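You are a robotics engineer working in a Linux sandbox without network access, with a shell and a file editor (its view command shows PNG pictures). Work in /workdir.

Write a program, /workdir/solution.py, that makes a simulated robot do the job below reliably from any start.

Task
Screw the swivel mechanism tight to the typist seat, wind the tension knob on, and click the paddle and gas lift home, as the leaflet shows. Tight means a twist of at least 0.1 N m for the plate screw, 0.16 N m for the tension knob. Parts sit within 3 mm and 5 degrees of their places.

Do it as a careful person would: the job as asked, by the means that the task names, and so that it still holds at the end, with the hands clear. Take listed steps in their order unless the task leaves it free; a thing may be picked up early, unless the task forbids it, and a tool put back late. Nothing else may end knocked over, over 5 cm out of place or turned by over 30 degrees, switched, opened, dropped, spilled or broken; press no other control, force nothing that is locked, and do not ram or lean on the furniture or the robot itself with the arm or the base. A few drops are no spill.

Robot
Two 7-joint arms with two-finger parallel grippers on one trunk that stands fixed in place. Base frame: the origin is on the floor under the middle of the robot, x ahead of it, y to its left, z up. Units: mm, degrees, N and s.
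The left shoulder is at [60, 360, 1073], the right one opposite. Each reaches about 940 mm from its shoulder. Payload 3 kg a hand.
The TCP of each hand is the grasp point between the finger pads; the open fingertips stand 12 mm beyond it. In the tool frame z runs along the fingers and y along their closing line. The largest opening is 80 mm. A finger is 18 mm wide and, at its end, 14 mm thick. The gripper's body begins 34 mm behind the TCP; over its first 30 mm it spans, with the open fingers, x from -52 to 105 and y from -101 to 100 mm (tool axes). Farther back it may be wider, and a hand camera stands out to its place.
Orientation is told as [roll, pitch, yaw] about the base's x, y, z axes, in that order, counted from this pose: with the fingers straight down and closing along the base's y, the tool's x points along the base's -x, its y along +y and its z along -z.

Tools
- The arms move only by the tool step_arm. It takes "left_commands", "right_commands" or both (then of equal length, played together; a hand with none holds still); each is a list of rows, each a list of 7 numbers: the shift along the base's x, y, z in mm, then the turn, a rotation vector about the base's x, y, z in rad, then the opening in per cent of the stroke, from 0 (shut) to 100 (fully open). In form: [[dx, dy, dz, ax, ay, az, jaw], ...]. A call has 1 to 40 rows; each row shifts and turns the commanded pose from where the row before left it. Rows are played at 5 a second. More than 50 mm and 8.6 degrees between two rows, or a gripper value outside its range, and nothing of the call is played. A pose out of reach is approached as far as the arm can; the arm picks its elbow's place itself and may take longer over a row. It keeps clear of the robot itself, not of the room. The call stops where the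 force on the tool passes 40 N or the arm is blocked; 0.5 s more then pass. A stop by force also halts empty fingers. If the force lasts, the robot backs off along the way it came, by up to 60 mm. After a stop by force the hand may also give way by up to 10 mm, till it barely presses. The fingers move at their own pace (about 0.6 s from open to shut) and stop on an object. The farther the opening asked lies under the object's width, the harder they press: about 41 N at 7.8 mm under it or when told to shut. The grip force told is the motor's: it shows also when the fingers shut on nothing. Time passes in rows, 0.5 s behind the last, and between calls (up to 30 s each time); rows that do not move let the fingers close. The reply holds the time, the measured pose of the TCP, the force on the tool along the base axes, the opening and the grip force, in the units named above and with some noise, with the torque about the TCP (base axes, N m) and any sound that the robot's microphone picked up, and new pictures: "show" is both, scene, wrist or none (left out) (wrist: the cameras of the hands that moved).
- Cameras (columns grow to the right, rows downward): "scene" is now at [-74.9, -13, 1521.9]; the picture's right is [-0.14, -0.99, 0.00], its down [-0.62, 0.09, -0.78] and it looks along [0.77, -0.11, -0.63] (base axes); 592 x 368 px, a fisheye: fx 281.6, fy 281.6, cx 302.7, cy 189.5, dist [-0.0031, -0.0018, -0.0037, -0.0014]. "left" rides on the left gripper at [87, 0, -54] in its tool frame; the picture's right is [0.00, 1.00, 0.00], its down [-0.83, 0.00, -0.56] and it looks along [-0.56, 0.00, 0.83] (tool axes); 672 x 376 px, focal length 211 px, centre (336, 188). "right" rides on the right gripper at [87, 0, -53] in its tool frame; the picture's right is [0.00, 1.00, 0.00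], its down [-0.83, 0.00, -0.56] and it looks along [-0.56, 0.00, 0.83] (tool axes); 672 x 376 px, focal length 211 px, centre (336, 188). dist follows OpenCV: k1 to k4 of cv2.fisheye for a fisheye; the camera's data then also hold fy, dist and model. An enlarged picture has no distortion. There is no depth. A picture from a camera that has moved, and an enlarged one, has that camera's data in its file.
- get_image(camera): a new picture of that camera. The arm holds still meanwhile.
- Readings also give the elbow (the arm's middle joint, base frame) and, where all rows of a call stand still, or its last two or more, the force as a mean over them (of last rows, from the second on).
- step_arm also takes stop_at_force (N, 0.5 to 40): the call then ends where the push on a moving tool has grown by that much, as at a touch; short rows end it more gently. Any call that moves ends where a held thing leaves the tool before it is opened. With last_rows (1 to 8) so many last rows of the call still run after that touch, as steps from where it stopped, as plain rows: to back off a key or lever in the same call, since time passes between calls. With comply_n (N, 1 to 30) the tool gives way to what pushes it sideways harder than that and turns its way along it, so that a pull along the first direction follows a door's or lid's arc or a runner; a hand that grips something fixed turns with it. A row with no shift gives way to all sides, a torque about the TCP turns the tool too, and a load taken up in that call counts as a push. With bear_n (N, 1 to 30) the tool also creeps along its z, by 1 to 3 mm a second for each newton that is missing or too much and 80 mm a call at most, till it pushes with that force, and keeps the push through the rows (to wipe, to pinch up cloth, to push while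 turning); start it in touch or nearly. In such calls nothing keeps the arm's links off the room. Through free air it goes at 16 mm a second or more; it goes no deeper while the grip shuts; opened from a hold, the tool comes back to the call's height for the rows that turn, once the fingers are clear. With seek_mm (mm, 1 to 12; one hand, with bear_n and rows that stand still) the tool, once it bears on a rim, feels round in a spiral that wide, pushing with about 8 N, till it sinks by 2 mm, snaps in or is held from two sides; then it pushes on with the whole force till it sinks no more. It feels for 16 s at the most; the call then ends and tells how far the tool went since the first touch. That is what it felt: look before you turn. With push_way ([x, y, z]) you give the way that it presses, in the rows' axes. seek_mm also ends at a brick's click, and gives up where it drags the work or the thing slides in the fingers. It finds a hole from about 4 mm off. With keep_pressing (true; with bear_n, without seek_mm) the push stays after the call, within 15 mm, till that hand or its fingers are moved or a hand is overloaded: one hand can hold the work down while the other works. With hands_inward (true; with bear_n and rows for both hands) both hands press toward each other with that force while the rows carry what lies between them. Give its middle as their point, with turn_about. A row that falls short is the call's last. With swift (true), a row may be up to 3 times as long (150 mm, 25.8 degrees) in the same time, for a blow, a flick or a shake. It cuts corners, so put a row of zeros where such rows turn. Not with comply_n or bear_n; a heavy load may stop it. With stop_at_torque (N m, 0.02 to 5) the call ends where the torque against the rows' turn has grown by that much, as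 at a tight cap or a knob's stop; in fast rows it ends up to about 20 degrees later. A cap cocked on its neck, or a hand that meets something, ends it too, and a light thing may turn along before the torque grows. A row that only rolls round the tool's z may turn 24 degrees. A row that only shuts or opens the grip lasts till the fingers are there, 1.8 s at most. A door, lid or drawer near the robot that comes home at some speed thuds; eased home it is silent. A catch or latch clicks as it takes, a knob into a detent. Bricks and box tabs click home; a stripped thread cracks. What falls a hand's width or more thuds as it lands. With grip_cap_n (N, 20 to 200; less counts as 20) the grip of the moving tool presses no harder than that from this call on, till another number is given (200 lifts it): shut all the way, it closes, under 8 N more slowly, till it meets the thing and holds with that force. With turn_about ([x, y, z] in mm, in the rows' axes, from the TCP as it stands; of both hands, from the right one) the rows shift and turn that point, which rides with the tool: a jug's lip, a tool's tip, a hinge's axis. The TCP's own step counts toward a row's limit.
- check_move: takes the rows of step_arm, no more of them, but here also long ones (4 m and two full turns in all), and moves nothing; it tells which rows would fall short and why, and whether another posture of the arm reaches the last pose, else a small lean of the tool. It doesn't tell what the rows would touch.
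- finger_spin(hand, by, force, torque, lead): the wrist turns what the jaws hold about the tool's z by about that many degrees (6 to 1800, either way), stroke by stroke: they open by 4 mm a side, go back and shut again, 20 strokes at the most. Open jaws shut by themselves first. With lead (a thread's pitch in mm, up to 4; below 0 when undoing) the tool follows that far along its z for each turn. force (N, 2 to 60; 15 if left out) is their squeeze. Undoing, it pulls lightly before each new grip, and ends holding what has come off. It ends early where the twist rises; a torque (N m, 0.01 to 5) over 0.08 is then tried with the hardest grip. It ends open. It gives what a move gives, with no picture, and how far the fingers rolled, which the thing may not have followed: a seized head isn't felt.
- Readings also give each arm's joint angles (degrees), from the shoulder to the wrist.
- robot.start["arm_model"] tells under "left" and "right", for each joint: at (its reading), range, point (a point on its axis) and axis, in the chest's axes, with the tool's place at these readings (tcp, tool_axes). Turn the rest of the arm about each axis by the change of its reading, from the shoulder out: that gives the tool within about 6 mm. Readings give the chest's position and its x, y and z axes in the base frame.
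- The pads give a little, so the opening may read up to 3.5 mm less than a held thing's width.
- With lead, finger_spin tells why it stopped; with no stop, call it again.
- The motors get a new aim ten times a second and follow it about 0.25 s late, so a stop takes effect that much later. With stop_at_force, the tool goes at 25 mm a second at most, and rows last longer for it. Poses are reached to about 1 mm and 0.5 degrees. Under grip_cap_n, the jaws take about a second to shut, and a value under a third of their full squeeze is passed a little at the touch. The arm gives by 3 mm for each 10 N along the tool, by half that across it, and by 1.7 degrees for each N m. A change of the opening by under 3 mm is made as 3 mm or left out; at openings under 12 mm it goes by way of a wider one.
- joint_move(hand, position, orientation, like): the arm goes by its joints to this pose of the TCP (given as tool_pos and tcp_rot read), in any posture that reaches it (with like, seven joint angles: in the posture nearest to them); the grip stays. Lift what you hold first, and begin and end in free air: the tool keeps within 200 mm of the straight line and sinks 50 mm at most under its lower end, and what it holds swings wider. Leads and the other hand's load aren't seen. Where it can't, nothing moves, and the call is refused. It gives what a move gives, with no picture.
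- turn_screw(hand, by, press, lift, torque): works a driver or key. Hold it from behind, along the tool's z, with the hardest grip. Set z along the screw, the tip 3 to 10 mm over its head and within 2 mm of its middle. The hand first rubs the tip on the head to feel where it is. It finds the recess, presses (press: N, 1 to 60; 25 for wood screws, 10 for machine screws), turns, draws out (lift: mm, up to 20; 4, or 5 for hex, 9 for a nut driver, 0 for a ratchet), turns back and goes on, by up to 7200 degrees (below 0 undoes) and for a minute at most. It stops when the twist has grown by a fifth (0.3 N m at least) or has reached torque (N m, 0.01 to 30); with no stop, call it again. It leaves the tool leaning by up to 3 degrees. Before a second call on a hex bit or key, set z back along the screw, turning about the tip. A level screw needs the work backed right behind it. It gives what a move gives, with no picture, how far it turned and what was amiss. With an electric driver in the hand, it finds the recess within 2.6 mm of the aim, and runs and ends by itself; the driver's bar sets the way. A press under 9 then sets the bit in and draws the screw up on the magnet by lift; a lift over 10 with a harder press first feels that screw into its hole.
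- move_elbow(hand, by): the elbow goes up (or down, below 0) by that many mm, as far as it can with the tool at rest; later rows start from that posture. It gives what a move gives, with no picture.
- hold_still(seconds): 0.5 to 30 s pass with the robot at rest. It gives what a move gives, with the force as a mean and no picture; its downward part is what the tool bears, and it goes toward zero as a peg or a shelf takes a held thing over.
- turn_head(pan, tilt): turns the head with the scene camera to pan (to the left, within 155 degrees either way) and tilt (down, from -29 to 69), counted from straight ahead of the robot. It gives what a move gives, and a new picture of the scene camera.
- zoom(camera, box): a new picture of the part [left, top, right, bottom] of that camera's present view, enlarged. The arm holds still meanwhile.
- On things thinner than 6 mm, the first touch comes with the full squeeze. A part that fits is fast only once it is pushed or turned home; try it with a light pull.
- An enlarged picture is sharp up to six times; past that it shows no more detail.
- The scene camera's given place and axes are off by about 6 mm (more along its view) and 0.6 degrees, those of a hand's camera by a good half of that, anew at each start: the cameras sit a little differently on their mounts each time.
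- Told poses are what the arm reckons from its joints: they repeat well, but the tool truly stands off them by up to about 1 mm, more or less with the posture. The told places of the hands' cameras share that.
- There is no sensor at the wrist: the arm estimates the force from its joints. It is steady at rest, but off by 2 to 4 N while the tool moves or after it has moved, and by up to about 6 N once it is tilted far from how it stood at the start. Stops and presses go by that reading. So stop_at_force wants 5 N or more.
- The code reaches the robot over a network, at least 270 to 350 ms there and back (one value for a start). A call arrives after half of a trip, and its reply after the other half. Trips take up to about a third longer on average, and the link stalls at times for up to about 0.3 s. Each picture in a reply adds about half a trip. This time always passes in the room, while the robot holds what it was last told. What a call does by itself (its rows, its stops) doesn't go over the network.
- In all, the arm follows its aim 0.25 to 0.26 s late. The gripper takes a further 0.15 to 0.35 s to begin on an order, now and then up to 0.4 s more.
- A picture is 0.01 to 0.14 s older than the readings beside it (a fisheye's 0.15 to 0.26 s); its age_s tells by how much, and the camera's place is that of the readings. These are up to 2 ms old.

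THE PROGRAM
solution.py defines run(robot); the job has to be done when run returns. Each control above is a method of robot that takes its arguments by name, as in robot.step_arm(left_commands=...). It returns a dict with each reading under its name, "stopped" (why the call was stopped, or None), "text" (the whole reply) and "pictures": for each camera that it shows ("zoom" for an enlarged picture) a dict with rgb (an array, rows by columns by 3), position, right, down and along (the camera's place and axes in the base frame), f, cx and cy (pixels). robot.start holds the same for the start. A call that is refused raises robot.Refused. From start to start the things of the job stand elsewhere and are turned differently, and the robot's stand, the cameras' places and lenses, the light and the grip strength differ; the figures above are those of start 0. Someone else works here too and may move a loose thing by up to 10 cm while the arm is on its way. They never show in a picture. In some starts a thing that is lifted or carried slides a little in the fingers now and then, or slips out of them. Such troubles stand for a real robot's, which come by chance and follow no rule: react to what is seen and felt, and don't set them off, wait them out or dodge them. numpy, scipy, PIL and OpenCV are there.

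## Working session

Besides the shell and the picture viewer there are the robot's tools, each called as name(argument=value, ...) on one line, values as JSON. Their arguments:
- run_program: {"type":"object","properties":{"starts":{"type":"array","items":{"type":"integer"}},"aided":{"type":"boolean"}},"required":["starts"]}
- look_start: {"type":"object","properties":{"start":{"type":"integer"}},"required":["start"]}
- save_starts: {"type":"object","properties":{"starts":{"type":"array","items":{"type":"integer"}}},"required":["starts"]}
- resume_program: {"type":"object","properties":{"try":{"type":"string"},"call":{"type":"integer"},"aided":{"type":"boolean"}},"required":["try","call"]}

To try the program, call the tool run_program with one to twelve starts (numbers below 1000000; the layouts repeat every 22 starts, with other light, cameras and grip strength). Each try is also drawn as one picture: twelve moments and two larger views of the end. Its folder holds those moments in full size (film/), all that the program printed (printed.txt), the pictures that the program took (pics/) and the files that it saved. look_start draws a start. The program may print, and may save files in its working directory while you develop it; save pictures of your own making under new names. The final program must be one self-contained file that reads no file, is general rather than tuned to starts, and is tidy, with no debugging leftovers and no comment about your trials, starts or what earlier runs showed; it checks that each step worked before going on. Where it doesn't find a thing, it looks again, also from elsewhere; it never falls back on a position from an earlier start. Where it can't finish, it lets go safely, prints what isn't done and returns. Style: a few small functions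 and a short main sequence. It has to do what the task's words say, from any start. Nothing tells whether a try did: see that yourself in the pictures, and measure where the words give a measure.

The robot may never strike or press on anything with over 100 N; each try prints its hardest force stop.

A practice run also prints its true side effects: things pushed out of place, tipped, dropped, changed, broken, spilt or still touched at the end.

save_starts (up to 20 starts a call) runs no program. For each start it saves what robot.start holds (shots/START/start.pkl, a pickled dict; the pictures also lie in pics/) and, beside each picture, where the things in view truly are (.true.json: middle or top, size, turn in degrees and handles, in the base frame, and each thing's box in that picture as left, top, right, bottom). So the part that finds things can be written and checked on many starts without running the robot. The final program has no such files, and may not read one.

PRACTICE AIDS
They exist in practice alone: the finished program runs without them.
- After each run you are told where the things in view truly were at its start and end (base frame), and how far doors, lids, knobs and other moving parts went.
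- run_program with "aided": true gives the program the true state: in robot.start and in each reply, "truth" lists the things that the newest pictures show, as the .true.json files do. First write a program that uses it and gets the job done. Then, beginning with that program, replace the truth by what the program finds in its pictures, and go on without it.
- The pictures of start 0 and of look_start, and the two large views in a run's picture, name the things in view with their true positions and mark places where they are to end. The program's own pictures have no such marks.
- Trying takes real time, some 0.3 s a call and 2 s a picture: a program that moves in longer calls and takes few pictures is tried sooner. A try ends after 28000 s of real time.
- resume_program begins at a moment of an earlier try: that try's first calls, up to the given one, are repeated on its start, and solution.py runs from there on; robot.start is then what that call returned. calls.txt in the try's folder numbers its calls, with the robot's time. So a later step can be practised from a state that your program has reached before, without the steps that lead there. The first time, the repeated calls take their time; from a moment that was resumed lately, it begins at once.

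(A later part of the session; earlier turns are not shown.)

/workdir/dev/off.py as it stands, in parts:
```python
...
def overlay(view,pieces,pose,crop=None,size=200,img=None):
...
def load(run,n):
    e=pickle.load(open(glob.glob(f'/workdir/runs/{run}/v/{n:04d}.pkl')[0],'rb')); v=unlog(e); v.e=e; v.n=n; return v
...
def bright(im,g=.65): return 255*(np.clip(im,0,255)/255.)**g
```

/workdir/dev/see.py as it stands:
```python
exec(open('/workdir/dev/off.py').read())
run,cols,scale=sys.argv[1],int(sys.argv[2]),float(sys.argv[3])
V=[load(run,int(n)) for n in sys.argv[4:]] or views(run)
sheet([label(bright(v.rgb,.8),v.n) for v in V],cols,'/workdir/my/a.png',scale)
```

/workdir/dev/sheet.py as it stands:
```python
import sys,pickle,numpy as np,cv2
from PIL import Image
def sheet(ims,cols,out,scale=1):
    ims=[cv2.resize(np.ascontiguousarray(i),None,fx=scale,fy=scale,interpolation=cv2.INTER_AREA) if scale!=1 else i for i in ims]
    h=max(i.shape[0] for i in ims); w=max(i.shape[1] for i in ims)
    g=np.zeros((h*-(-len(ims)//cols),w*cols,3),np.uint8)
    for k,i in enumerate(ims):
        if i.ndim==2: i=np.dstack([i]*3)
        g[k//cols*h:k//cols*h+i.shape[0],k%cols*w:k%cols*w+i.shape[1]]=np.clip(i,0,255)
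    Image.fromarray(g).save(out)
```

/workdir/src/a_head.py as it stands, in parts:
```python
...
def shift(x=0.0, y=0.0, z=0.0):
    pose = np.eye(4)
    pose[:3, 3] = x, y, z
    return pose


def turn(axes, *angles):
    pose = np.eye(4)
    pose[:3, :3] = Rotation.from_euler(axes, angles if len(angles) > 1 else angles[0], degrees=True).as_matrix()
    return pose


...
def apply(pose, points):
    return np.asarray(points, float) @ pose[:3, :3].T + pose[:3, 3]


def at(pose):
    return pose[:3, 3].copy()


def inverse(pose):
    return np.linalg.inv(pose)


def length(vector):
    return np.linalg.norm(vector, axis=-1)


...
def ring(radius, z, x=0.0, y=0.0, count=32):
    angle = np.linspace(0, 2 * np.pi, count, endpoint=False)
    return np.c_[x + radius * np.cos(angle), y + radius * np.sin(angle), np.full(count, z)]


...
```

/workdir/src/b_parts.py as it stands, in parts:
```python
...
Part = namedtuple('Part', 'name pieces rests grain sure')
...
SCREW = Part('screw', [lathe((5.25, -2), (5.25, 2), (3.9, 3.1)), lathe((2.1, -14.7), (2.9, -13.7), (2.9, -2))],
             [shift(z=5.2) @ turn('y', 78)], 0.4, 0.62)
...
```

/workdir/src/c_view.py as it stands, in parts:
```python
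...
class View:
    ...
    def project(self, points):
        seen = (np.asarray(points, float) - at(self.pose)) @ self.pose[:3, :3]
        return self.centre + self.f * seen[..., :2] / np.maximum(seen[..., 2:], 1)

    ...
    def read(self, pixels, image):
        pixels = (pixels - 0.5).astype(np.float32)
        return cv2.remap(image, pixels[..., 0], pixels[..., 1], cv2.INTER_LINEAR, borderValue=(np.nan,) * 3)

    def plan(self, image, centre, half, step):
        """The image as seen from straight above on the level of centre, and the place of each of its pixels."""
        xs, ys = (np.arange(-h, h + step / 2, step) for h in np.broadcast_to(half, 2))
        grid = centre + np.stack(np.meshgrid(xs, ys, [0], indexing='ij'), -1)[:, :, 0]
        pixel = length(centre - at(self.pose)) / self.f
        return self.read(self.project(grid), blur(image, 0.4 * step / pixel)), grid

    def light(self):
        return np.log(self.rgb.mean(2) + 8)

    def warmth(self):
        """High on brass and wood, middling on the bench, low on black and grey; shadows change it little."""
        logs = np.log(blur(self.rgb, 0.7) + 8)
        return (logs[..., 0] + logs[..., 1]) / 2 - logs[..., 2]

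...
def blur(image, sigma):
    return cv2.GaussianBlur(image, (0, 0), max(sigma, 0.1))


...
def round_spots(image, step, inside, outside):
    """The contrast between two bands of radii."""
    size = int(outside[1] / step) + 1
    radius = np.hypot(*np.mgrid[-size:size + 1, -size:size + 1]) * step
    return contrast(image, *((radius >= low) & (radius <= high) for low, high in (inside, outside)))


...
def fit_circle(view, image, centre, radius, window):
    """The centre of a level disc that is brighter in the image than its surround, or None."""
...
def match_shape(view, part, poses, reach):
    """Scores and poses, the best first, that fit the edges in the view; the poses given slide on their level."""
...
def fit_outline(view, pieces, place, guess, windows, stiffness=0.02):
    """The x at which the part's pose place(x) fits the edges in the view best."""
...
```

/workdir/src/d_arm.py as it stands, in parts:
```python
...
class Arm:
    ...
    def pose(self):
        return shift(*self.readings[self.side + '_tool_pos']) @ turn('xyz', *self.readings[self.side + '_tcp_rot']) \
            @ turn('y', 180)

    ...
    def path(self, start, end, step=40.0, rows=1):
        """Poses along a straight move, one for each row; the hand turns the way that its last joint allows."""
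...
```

resume_program(try="030_start5", call=209, aided=true)

```text
start 5: the program crashed; ended at 881 s after 158 calls; force stops 1, the hardest at 40 N; side effects: none; picture: runs/031_start5/film.png
truly, at the start (base frame, mm): typist seat middle [731.0, 9.0, 767.0], turned -90.0 degrees; swivel mechanism middle [675.0, 309.0, 770.0], turned 88.0 degrees; plate screw middle [533.0, -99.0, 744.0], turned -14.0 degrees; plate screw middle [550.0, -60.0, 744.0], turned 91.0 degrees; plate screw middle [648.0, -421.0, 744.0], turned -150.0 degrees; plate screw middle [726.0, -280.0, 744.0], turned 167.0 degrees; tension knob middle [801.0, 301.0, 754.0], turned -42.0 degrees; lever paddle middle [885.0, 331.0, 750.0], turned -180.0 degrees; short gas lift middle [547.0, -404.0, 765.0], turned 89.0 degrees; electric cross screwdriver middle [805.0, -263.0, 899.0], turned -90.0 degrees; way bar (green end pushed in: it drives in; red: o middle [800.0, -263.0, 848.0], slid to 5.0 (shut -5.0, open 5.0); cross screwdriver middle [805.0, -348.0, 841.0], turned -90.0 degrees; electric cross screwdriver shaft middle [806.0, -263.0, 795.0], turned to -0.0 degrees (shut 0.0, open 360.0)
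truly, at the end (base frame, mm): typist seat middle [666.0, 11.0, 767.0], turned -90.0 degrees; swivel mechanism middle [666.0, -13.0, 825.0], turned -90.0 degrees; plate screw middle [541.0, 13.0, 799.0], turned 51.0 degrees; tension knob middle [801.0, 301.0, 754.0], turned -42.0 degrees; lever paddle middle [885.0, 331.0, 750.0], turned -180.0 degrees; short gas lift middle [616.0, -335.0, 841.0], turned 129.0 degrees; electric cross screwdriver middle [805.0, -263.0, 899.0], turned -90.0 degrees; cross screwdriver middle [805.0, -348.0, 841.0], turned -90.0 degrees
truly, parts that move: way bar (green end pushed in: it drives in; red: o slides from -5 (shut) to 5 (open) mm: 5 at the start, 5 to 5 on the way, 5 at the end; electric cross screwdriver shaft turns from 0 (shut) to 360 (open) degrees: -0 at the start, -0 to -0 on the way, -0 at the end
1.  -0.1]
  hole 1 left [-0.1  0.1]
  hole 2 left [-0.6  0.4]
  hole 3 left [-0.4 -0.2]
CHECKPOINT mech call 273 clock 697.6
  hole 0 left [-0.2  0.9]
 inspect 277 screw True [530.7  96.3 799.3] y-179.1 [([538.0, 95.0, 799.0], 54.0, 78)]
 take left screw [530.9  96.7 799.3] y-176.3 lean [  4. -72.] cost -72 w 9.4 # 284
held [[-0.1  0.  -1. ]
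 [-6.  -0.   8.5]]
held [[-0.2  0.  -1. ]
 [-7.1 -0.7 10. ]]
   #296 step_arm > stopped in row 8 (left hand): the force on the tool passed its limit at 40 N (the readings are from after the stop); the commanded pose is now the measured one
True [ 0.9 -0.6  0.1] [ 0.1  1.  -1.2]
[([608.0, 68.0, 798.0], 99.0, 0)]
  hole 1 right [2.  0.7]
 inspect 307 screw True [533.3 -70.3 800.4] y-179.9 [([539.0, -71.0, 799.0], 51.0, 78)]
 take right screw [534.4 -70.3 800.4] y179.2 lean [ -1. -72.] cost -72 w 9.6 # 314
held [[-0.1  0.  -1. ]
 [-6.  -0.   8.5]]
held [[  0.   -0.   -1. ]
 [-11.4   0.1  11.2]]
   #326 step_arm > stopped in row 9 (right hand): the force on the tool changed by as much as was asked; the commanded pose now lies on the row's line, as far along as the tool got
True [-0.  -0.3  3.2] [ 0.1  1.  -1.3]
[([612.0, -42.0, 801.0], -121.0, 54)]
  hole 2 right [ 2.1 -0.3]
 inspect 336 screw True [532.6 -26.3 800.4] y178.2 [([537.0, -27.0, 799.0], -53.0, 78)]
 take right screw [532.9 -26.4 800.4] y178.5 lean [ -2. -72.] cost -72 w 9.6 # 344
held [[-0.1  0.  -1. ]
 [-6.   0.   8.5]]
held [[-0.2 -0.  -1. ]
 [-6.6 -0.7  6.9]]
   #356 step_arm > stopped in row 9 (right hand): the force on the tool changed by as much as was asked; the commanded pose now lies on the row's line, as far along as the tool got
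True [ 0.3 -0.3  1.5] [ 0.8 -0.5  1.5]
[([724.0, -58.0, 798.0], -62.0, 0)]
  hole 3 left None
 inspect 367 screw True [534.   13.7 799.3] y-178.8 [([541.0, 13.0, 799.0], 51.0, 78)]
Traceback (most recent call last):
  File "solution.py", line 1276, in run
    for k in range(4): set_screw(scene,k)
                       ~~~~~~~~~^^^^^^^^^
  File "solution.py", line 1182, in set_screw
    goal = pick(scene, arm, screw, turns_at(shift(*hole - SCREW_TIP - [0, 0, 6])), level_grips)
                                                   ~~~~~^~~~~~~~~~~
TypeError: unsupported operand type(s) for -: 'NoneType' and 'float'
```

```bash
cd /workdir; head -32 runs/031_start5/printed.txt | cut -c1-160; ls runs/031_start5/v | sed 's/.pkl//' | tr '\n' ' '; python3 dev/see.py 031_start5 4 .52 275 281 286 288 295 297 300 302 304 316 318 325 327 330 332 346 348 355 357 360 362 364 2>&1 | tail -1
```

```text
 inspect 211 mechanism True [671.5 285.  739.1] y88.5 [([675.0, 309.0, 770.0], 88.0, 0)]
seat left [664.5  11.7 794.1] y-89.9 [([667.0, 10.0, 767.0], -90.0, 0)]
 take left mechanism [672.3 284.1 739.1] y88.8 lean [0. 0.] cost -12.5 w 36.7 # 220
 inspect 227 mechanism True [662.8   9.6 794.1] y-89.6 [([665.0, -15.0, 825.0], -90.0, 0)]
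  hole 0 left [-1.1 -1.6]
  hole 1 left [-1.3 -0.9]
  hole 2 left [-1.7 -1.5]
  hole 3 left [-1.4 -1.7]
 inspect 246 mechanism True [663.4  11.1 794.1] y-89.8 [([665.0, -13.0, 825.0], -90.0, 0)]
  hole 0 left [-0.3  0.1]
  hole 1 left [-1.2  0.7]
  hole 2 left [-1.4 -0.2]
  hole 3 left [-0.9 -0.4]
 inspect 265 mechanism True [664.1  10.6 794.1] y-89.7 [([667.0, -14.0, 825.0], -90.0, 0)]
  hole 0 left [ 1.  -0.1]
  hole 1 left [-0.1  0.1]
  hole 2 left [-0.6  0.4]
  hole 3 left [-0.4 -0.2]
CHECKPOINT mech call 273 clock 697.6
  hole 0 left [-0.2  0.9]
 inspect 277 screw True [530.7  96.3 799.3] y-179.1 [([538.0, 95.0, 799.0], 54.0, 78)]
 take left screw [530.9  96.7 799.3] y-176.3 lean [  4. -72.] cost -72 w 9.4 # 284
held [[-0.1  0.  -1. ]
 [-6.  -0.   8.5]]
held [[-0.2  0.  -1. ]
 [-7.1 -0.7 10. ]]
   #296 step_arm > stopped in row 8 (left hand): the force on the tool passed its limit at 40 N (the readings are from after the stop); the commanded pose is no
True [ 0.9 -0.6  0.1] [ 0.1  1.  -1.2]
[([608.0, 68.0, 798.0], 99.0, 0)]
  hole 1 right [2.  0.7]
 inspect 307 screw True [533.3 -70.3 800.4] y-179.9 [([539.0, -71.0, 799.0], 51.0, 78)]
 take right screw [534.4 -70.3 800.4] y179.2 lean [ -1. -72.] cost -72 w 9.6 # 314
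0211 0213 0216 0227 0229 0231 0233 0235 0246 0248 0250 0252 0254 0265 0267 0269 0271 0273 0275 0277 0280 0286 0288 0295 0297 0300 0302 0305 0307 0310 0316 0318 0325 0327 0330 0332 0334 0336 0340 0346 0348 0355 0357 0360 0362 0365 0367 IndexError: list index out of range
```

```bash
cd /workdir; python3 dev/see.py 031_start5 4 .55 267 269 271 273 275 280 286 288 295 297 300 302 305 316 318 325 327 330 346 348 355 357 360 365
```

```text
(no output)
```

View /workdir/my/a.png

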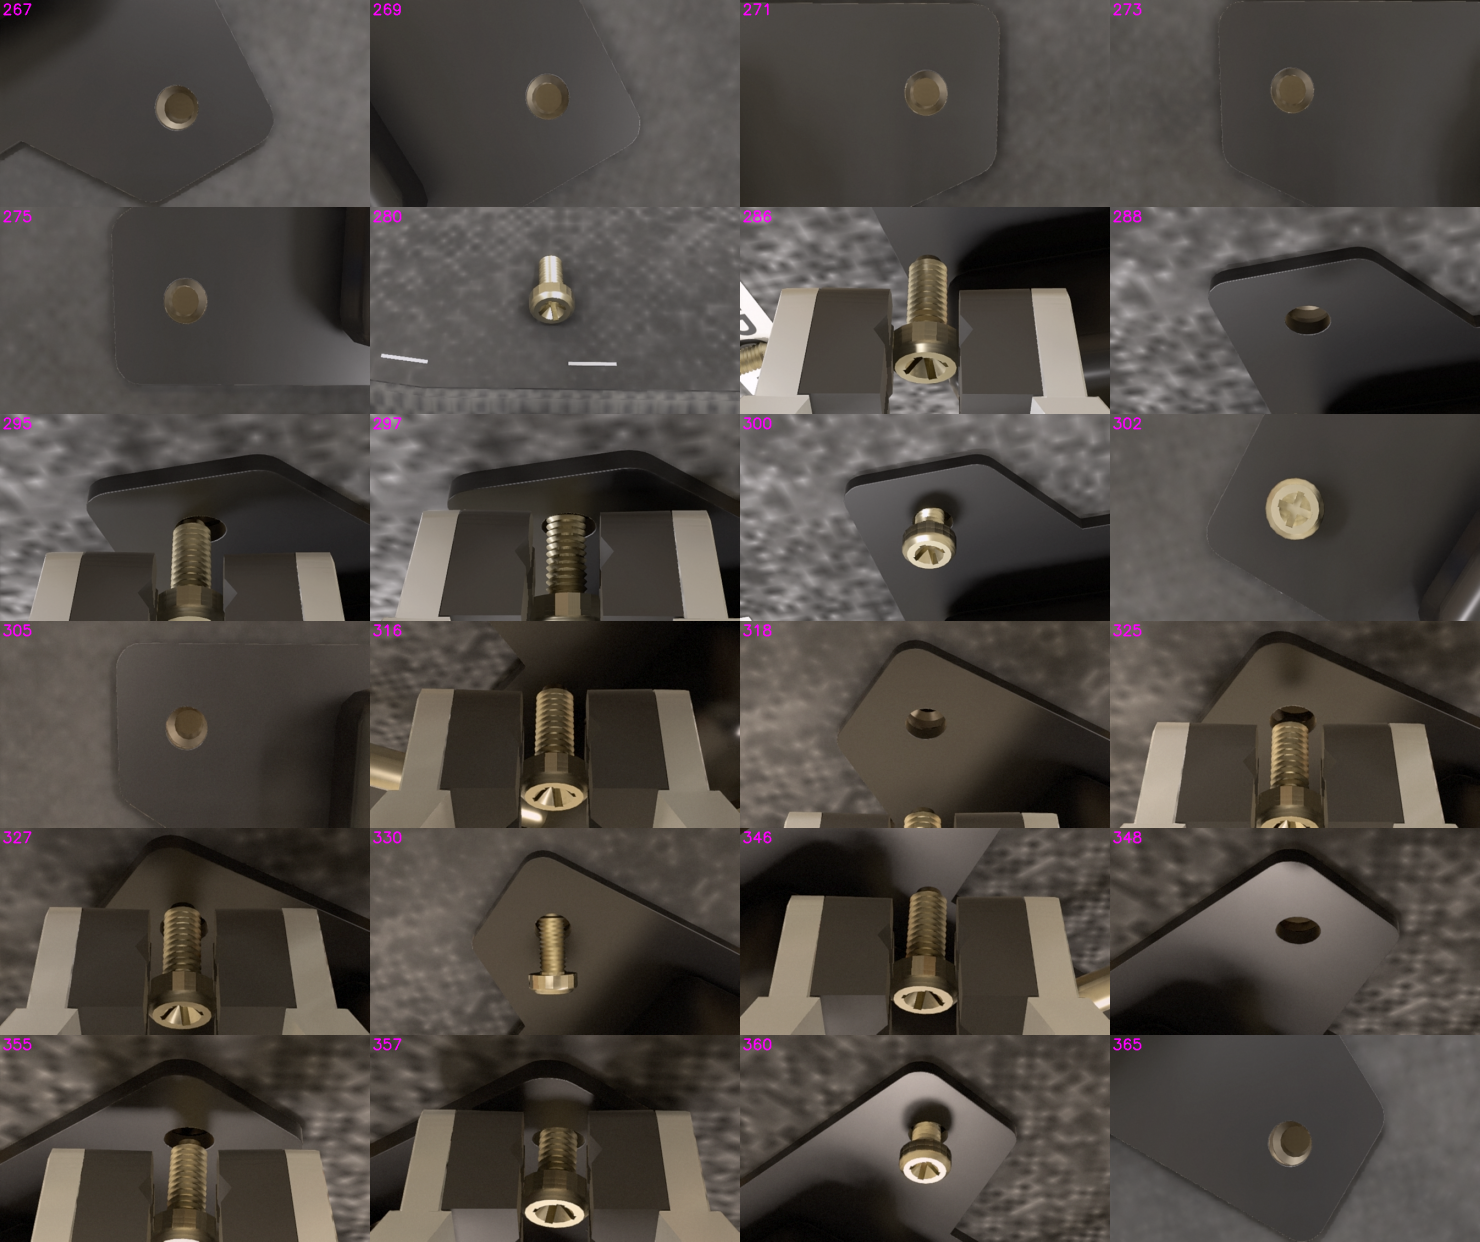

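```bash
cd /workdir; cut -c1-200 runs/014_start0/printed.txt | tail -16; python3 - <<'E'
exec(open('/workdir/dev/off.py').read())
ims=[]
for n in (286,316,346):
    v=load('031_start5',n); tcp=v.e['tcp']; held=v.e['held']; print(n, (inverse(tcp)@v.pose)[:3,3])
    ims.append(overlay(v,SCREW.pieces,tcp@held,crop=13,size=450,img=bright(v.rgb)))
for n in (286,316,346):
    v=load('031_start5',n); tcp=v.e['tcp']; held=v.e['held']
    def place(x): return tcp@shift(0,x[0],x[1])@held@turn('yx',x[2],x[3])
    x=fit_outline(v,SCREW.pieces,place,np.zeros(4),(2,1,.5),.1); print(x)
    ims.append(overlay(v,SCREW.pieces,place(x),crop=13,size=450,img=bright(v.rgb)))
sheet(ims,3,'/workdir/my/a.png',1)
E
```

```text
[723.89 -31.57 794.39]
[  -0.73   -0.77    5.59 -181.02    4.34] 0.5983606557377049
[0.04 0.08 1.  ]
[-0.    0.08  1.  ]
over 80.8 [724.6, -31.5, 815.1] [-0.1, 1.1, 179.9] F [2.2, 1.5, 0.6] w 9.6 40.8 q [2, 58, 33, 75, -35, 55, -136]
0 82.6 [724.9, -31.5, 814.5] [-0.1, 1.1, 179.9] F [1.8, 3.3, 0.2] w 9.6 41.0 q [3, 58, 33, 75, -35, 55, -136]
1 83.8 [724.6, -31.5, 813.5] [-0.1, 1.1, 179.9] F [0.2, 2.5, 1.5] w 9.6 40.9 q [3, 58, 33, 75, -35, 55, -136]
2 84.8 [724.6, -31.5, 813.5] [-0.1, 1.2, 179.9] F [2.3, 2.6, 2.1] w 9.6 40.9 q [3, 58, 33, 75, -35, 54, -136]
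3 85.9 [724.8, -30.8, 812.7] [0.0, 1.2, 179.9] F [1.2, 0.7, 3.7] w 9.6 41.2 q [3, 58, 33, 75, -35, 54, -136]
4 86.9 [724.8, -30.8, 812.6] [-0.1, 1.2, 179.9] F [0.5, 0.9, 6.7] w 9.6 41.0 q [3, 58, 33, 75, -35, 54, -136]
TRUTH plate [([659.0, -526.0, 744.0], -157.0, 77), ([725.0, -443.0, 744.0], 134.0, 78), ([723.0, -34.0, 798.0], -20.0, 0), ([584.0, -174.0, 744.0], -163.0, 78)]
286 [ 81.85   2.05 -53.36]
316 [ 87.55  -0.45 -55.06]
346 [ 88.14  -0.64 -55.  ]
[-0.41  0.76  3.91 -1.56]
[-0.21 -0.77  4.12  0.76]
[-0.67 -1.99  5.2   2.41]
```

View /workdir/my/a.png

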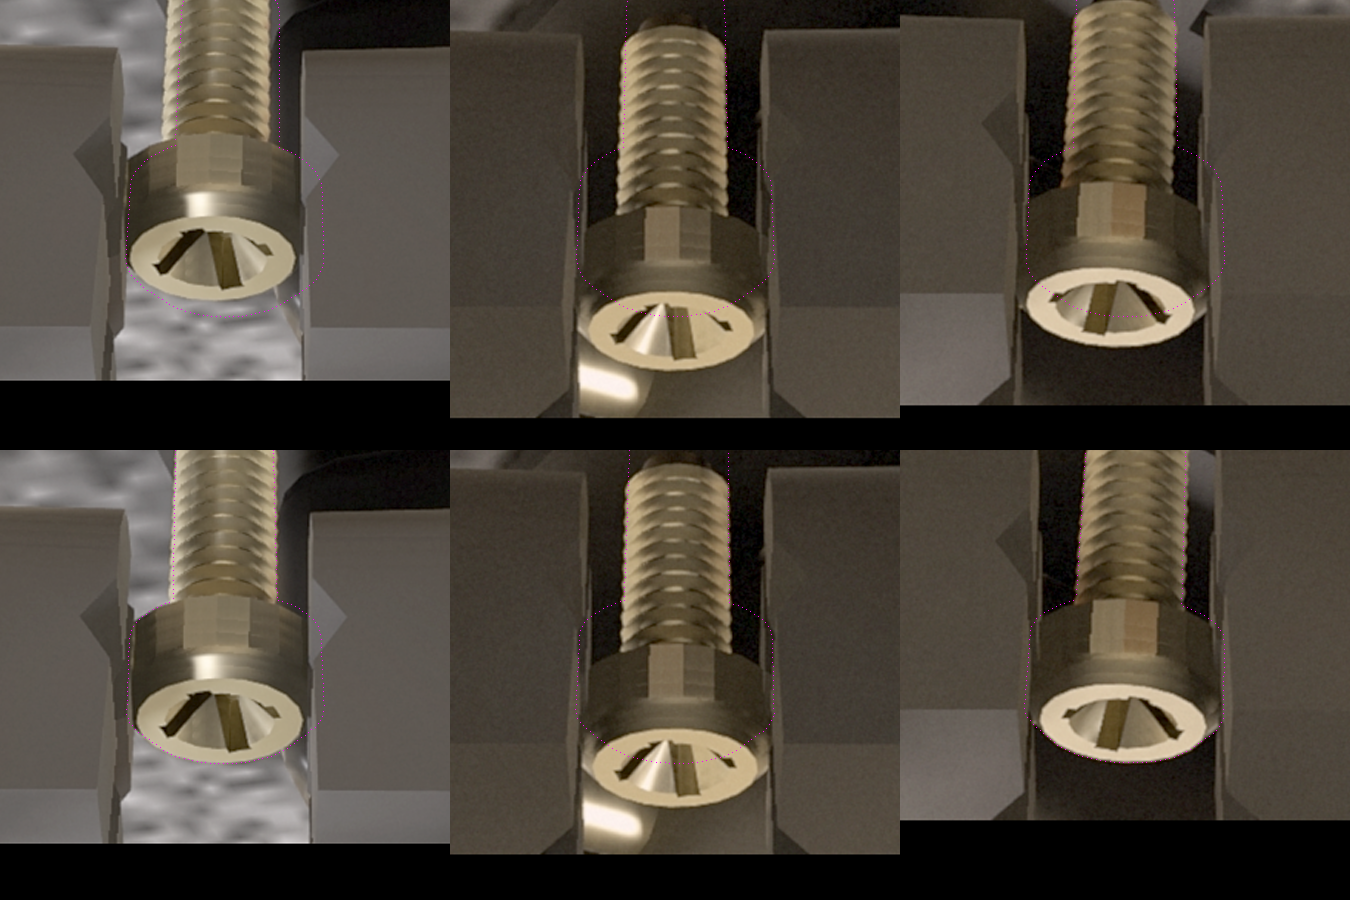

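```bash
cd /workdir; python3 - <<'E'
exec(open('/workdir/dev/off.py').read())
def ringfit(v,pose,R,free_z=True,win=(1.2,.7,.4)):
    # pose: head frame; bright top ring
    top=apply(pose,[0,0,3.1]); L=v.light()
    im,g=v.plan(L,top,14,.15); sp=round_spots(im,.15,(3,3.8),(4.3,5.5)); sp[abs(g-top).max(2)>7]=-9
    c=g.reshape(-1,3)[sp.argmax()]; pose=shift(*c-top)@pose
    x=np.zeros(5); place=lambda x: shift(*x[:3])@pose@shift(z=3.1)@turn('yx',x[3],x[4])
    sp_=ring(1,0,count=64)
    for w in win:
        rs=R+np.linspace(-w,w,41); P=place(x)
        pr=v.read(v.project(apply(P,sp_[:,None]*rs[:,None])),blur(L,1)); f=-np.gradient(pr,axis=1); k=f.argmax(1)
        px=v.project(apply(P,sp_*rs[k][:,None])); n=v.project(apply(P,ring(R,0,count=64))); t=np.roll(n,-1,0)-np.roll(n,1,0); nn=np.c_[t[:,1],-t[:,0]]/length(t)[:,None]
        fit=least_squares(lambda x:np.r_[((v.project(apply(place(x),sp_*R))-px)*nn).sum(1),x*[.01,.01,.01,.01,.05]],x,loss='cauchy',f_scale=.7); x=fit.x
    return place(x)@shift(z=-3.1),np.median(abs(fit.fun)),sp.max()
ims=[]
for n in (286,316,346):
    v=load('031_start5',n); tcp=v.e['tcp']; held=v.e['held']
    T=sorted([t for t in v.e['truth'] if t['name']=='plate screw'],key=lambda t:length(t['centre']-at(tcp)))[0]
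    for R in (3.7,3.8,3.9):
        P,res,s=ringfit(v,tcp@held,R); H=inverse(tcp)@P; print(n,R,H[:3,3],np.degrees(H[:2,2]),res.round(2),s.round(2),'world tilt',np.degrees(P[:2,2]))
    print('  truth',T['centre'],T['tilt'],apply(inverse(tcp),T['centre']))
    ims.append(overlay(v,[ring(R,3.1)],P,crop=13,size=450,img=bright(v.rgb)))
for n,z in ((302,794.1),(362,795.2)):
    v=load('031_start5',n); p=v.e['point']; T=sorted([t for t in v.e['truth'] if t['name']=='plate screw'],key=lambda t:length(t['centre']-p))[0]; print(n,p,T)
for n in (300,360):
    v=load('031_start5',n); p=v.e['point']
    for R in (3.7,3.8,3.9):
        P,res,s=ringfit(v,shift(*p+[0,0,6]),R); print(n,R,at(P)-p,np.degrees(P[:2,2]),res.round(2),s.round(2))
    ims.append(overlay(v,[ring(R,3.1)],P,crop=13,size=450,img=bright(v.rgb)))
sheet(ims,3,'/workdir/my/a.png',.8)
E
```

```text
286 3.7 [ 7.95 -0.21  0.3 ] [-5.88 -0.1 ] 0.18 0.68 world tilt [-0.11  0.35]
286 3.8 [ 6.02 -0.27  1.61] [-5.98 -0.13] 0.22 0.68 world tilt [-0.17  0.26]
286 3.9 [ 3.95 -0.34  3.02] [-5.92 -0.09] 0.17 0.68 world tilt [-0.11  0.31]
  truth [607.0, 67.0, 828.0] 0 [-5.14  0.49 16.65]
316 3.7 [ 7.34 -0.22 -2.52] [-6.17 -0.41] 0.24 0.88 world tilt [ 0.45 -0.21]
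316 3.8 [ 5.11 -0.22 -1.15] [-6.11 -0.52] 0.27 0.88 world tilt [ 0.45 -0.33]
316 3.9 [ 3.02 -0.21  0.13] [-6.22 -0.54] 0.23 0.88 world tilt [ 0.56 -0.3 ]
  truth [611.0, -43.0, 832.0] 1 [-7.1   0.08 12.9 ]
346 3.7 [ 8.8  -0.62 -2.22] [-6.41 -2.66] 0.21 1.59 world tilt [1.14 2.19]
346 3.8 [ 6.75 -0.62 -0.94] [-6.39 -2.63] 0.17 1.59 world tilt [1.14 2.15]
346 3.9 [ 4.24 -0.63  0.62] [-6.27 -2.73] 0.21 1.59 world tilt [1.29 2.14]
  truth [723.0, -58.0, 831.0] 3 [-6.6   0.88 13.62]
302 [606.25  68.43 797.1 ] {'name': 'plate screw', 'centre': [608.0, 68.0, 798.0], 'size': [11.0, 11.0, 18.0], 'yaw': 99.0, 'tilt': 0, 'foot_top_z': [789.0, 807.0]}
362 [724.8  -58.39 797.1 ] {'name': 'plate screw', 'centre': [724.0, -58.0, 798.0], 'size': [11.0, 11.0, 18.0], 'yaw': -62.0, 'tilt': 0, 'foot_top_z': [789.0, 807.0]}
300 3.7 [ 5.15 15.91 21.1 ] [0.19 0.34] 0.23 0.65
300 3.8 [ 4.48 13.57 19.12] [-0.04  0.52] 0.17 0.65
300 3.9 [ 3.76 11.14 17.06] [0.09 0.35] 0.18 0.65
360 3.7 [ 12.29 -12.83  20.68] [-0.21 -0.67] 0.18 0.69
360 3.8 [ 10.62 -11.02  18.86] [-0.2 -0.6] 0.17 0.69
360 3.9 [ 8.82 -9.08 16.92] [-0.19 -0.55] 0.2 0.69
```

View /workdir/my/a.png

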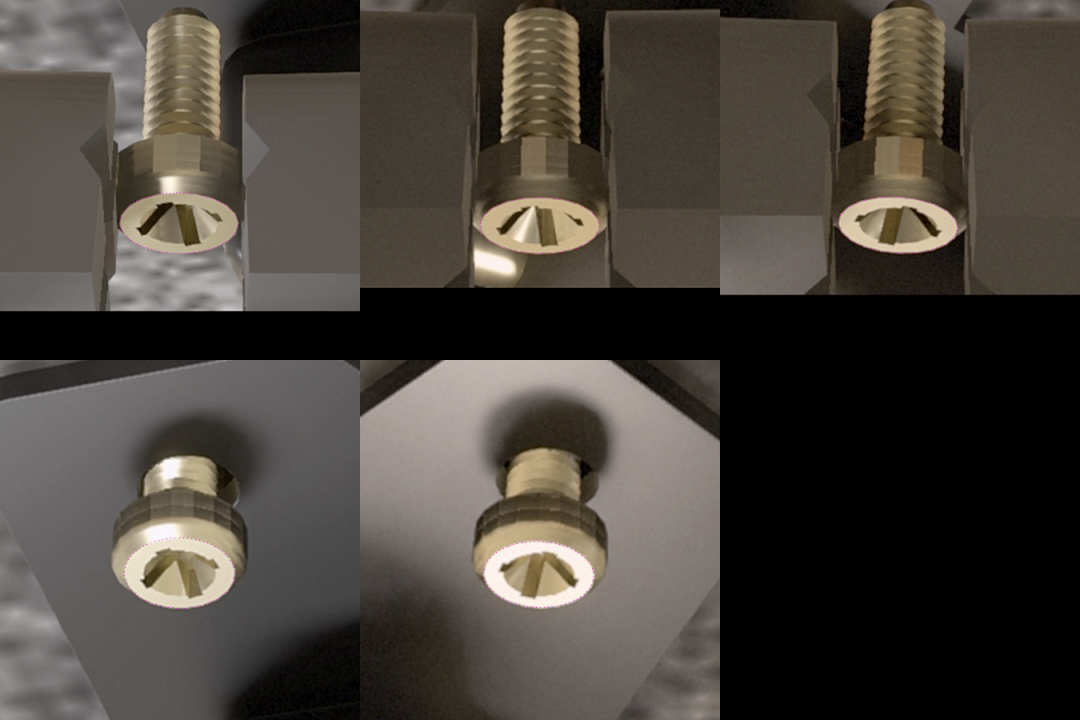

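```bash
cd /workdir; python3 - <<'E'
exec(open('/workdir/dev/off.py').read())
ims=[]
for n in (288,318,348,267,269,271,273,275,305,334,365):
    v=load('031_start5',n); p=v.e['point']
    H=Part('hole',[ring(4.2,0)],None,.2,.4)
    m=match_shape(v,H,[shift(*p)],4); print(n,[(round(float(c),2),(at(q)-p)[:2]) for c,q in m[:3]],fit_circle(v,v.warmth(),p,4.2,3.5) is not None and fit_circle(v,v.warmth(),p,4.2,3.5)-p)
    ims.append(overlay(v,H.pieces,m[0][1],crop=9,size=300,img=bright(v.rgb,.5)))
sheet(ims,4,'/workdir/my/a.png',1)
E
```

```text
288 [(0.97, array([ 0.8, -3. ])), (0.2, array([1.8, 0.4]))] [ 0.86 -3.02  0.  ]
318 [(0.87, array([1. , 0.2]))] [1.06 0.25 0.  ]
348 [(0.98, array([-0.8,  0.8]))] [-0.91  0.88  0.  ]
267 [(0.97, array([1.4, 1. ]))] [1.53 1.11 0.  ]
269 [(0.97, array([0.2, 1.4]))] [0.25 1.39 0.  ]
271 [(0.96, array([0. , 0.6]))] [-0.29  1.37  0.  ]
273 [(0.96, array([0.8, 0.2]))] [0.17 0.81 0.  ]
275 [(0.97, array([ 0.2, -0. ]))] [-0.26  0.69  0.  ]
305 [(0.96, array([2. , 0.6]))] [2.13 0.54 0.  ]
334 [(0.96, array([ 2.2, -0.2]))] [ 2.24 -0.18  0.  ]
365 [(0.97, array([1. , 0.4]))] False
```

View /workdir/my/a.png

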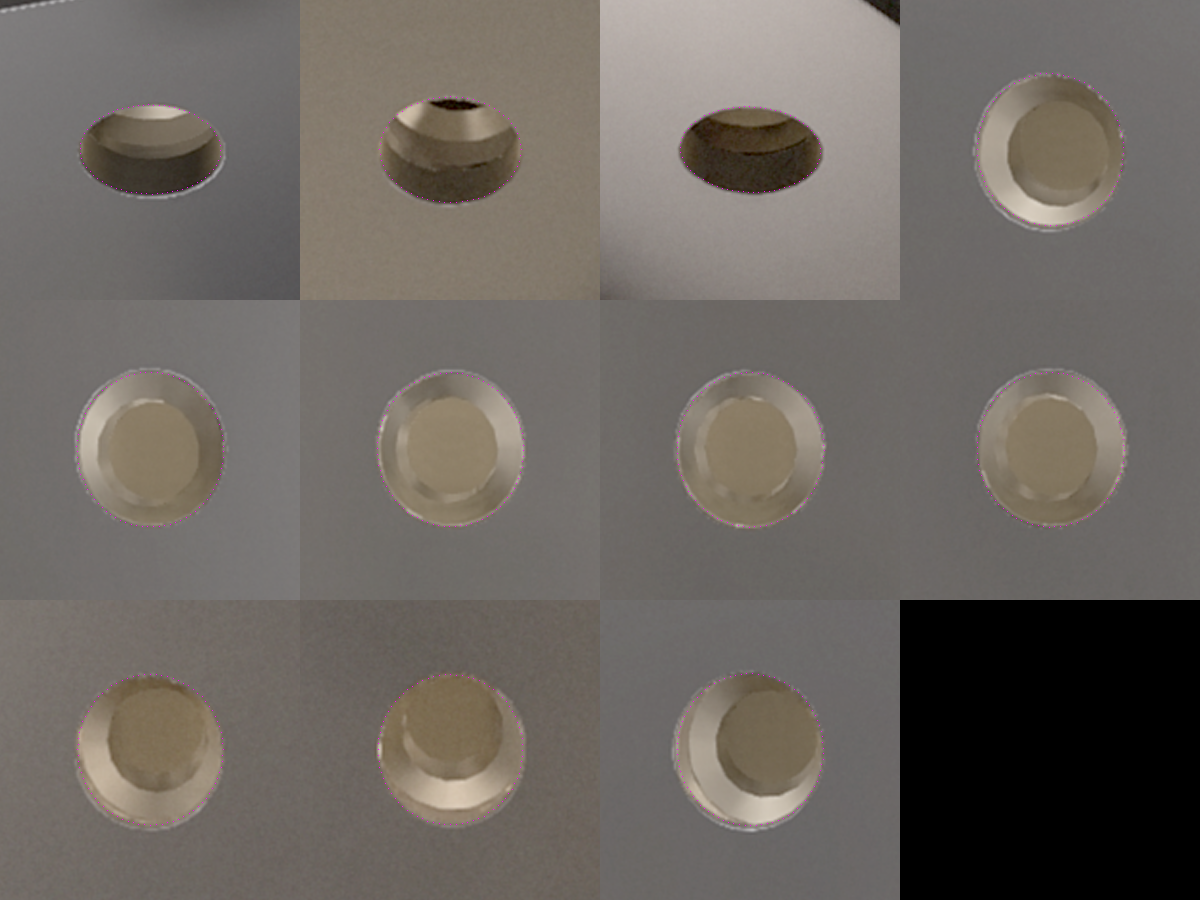

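```bash
cd /workdir; python3 - <<'E'
exec(open('/workdir/dev/off.py').read())
for n in (229,231,233,235,248,250,252,254,267,269,271,273,305,334,365):
    v=load('031_start5',n); p=v.e['point']
    m=match_shape(v,Part('hole',[ring(4.2,0)],None,.15,.4),[shift(*p)],5); h=at(m[0][1]); out=[]
    for r in (2.6,2.8,3.0,3.2):
        b=match_shape(v,Part('hole',[ring(r,0)],None,.15,.4),[shift(*h-[0,0,9])],3); out.append((round(float(b[0][0]),2),(at(b[0][1])-h)[:2].round(1).tolist(),round(float(b[1][0]),2) if len(b)>1 else 0))
    print(n,out)
E
python3 - <<'E'
import sys,glob; sys.path.insert(0,'/workdir/dev')
from sheet import sheet
import numpy as np
from PIL import Image
fs=['018_start0/d02_drv','019_start0/d00_drv']
sheet([np.array(Image.open(f'/workdir/runs/{n}.png').convert('RGB')) for n in fs],2,'/workdir/my/a.png',1)
E
```

```text
229 [(0.78, [1.4, 1.7], 0.24), (0.83, [1.6, 1.7], 0), (0.73, [1.6, 1.7], 0.65), (0.72, [0.5, 1.5], 0)]
231 [(0.86, [1.2, 1.5], 0), (0.84, [1.4, 1.5], 0), (0.71, [1.5, 1.5], 0), (0.73, [1.4, 0.6], 0)]
233 [(0.77, [1.5, 1.1], 0), (0.67, [1.5, 1.2], 0.41), (0.63, [1.1, 1.5], 0.48), (0.6, [1.2, 0.2], 0.52)]
235 [(0.83, [1.8, 1.2], 0.38), (0.73, [1.8, 1.2], 0), (0.58, [1.5, 1.5], 0.56), (0.65, [1.4, 0.2], 0.41)]
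248 [(0.69, [0.5, 0.0], 0.37), (0.74, [1.1, 0.2], 0.41), (0.85, [1.1, 0.2], 0), (0.71, [1.2, 0.2], 0.54)]
250 [(0.81, [0.8, -0.1], 0.3), (0.82, [0.8, 0.0], 0.34), (0.79, [1.2, 0.0], 0.39), (0.76, [1.2, 0.2], 0)]
252 [(0.74, [1.2, 0.0], 0.34), (0.74, [1.4, -0.1], 0.38), (0.66, [1.1, 0.5], 0.4), (0.66, [1.2, 0.5], 0.39)]
254 [(0.82, [0.9, 0.2], 0.35), (0.79, [1.1, 0.2], 0.39), (0.72, [1.4, 0.3], 0.4), (0.68, [1.5, 0.5], 0.43)]
267 [(0.61, [-0.4, 0.2], 0.23), (0.69, [0.1, 0.5], 0), (0.79, [0.1, 0.5], 0), (0.67, [-0.1, 0.8], 0)]
269 [(0.81, [-0.1, 0.0], 0.31), (0.79, [0.0, 0.0], 0.32), (0.75, [-0.1, 0.5], 0), (0.66, [-0.9, -0.3], 0.42)]
271 [(0.83, [0.1, 0.2], 0.38), (0.76, [0.3, 0.3], 0), (0.81, [-0.1, 0.6], 0), (0.66, [-0.1, 0.6], 0)]
273 [(0.81, [0.1, 0.2], 0.34), (0.78, [0.3, 0.2], 0), (0.7, [-0.1, 0.5], 0), (0.6, [0.0, 0.5], 0)]
305 [(0.57, [-0.9, 0.8], 0.29), (0.62, [-1.0, 0.5], 0.28), (0.73, [-0.1, 0.6], 0.3), (0.73, [-0.3, 0.8], 0)]
334 [(0.6, [-0.6, 1.4], 0.25), (0.57, [-0.4, 1.4], 0.26), (0.73, [-0.3, 0.8], 0.34), (0.77, [-0.3, 0.9], 0.31)]
365 [(0.7, [-1.2, 0.8], 0.3), (0.72, [-0.8, 0.5], 0.32), (0.84, [-0.6, 0.8], 0.31), (0.79, [-0.8, 0.8], 0)]
```

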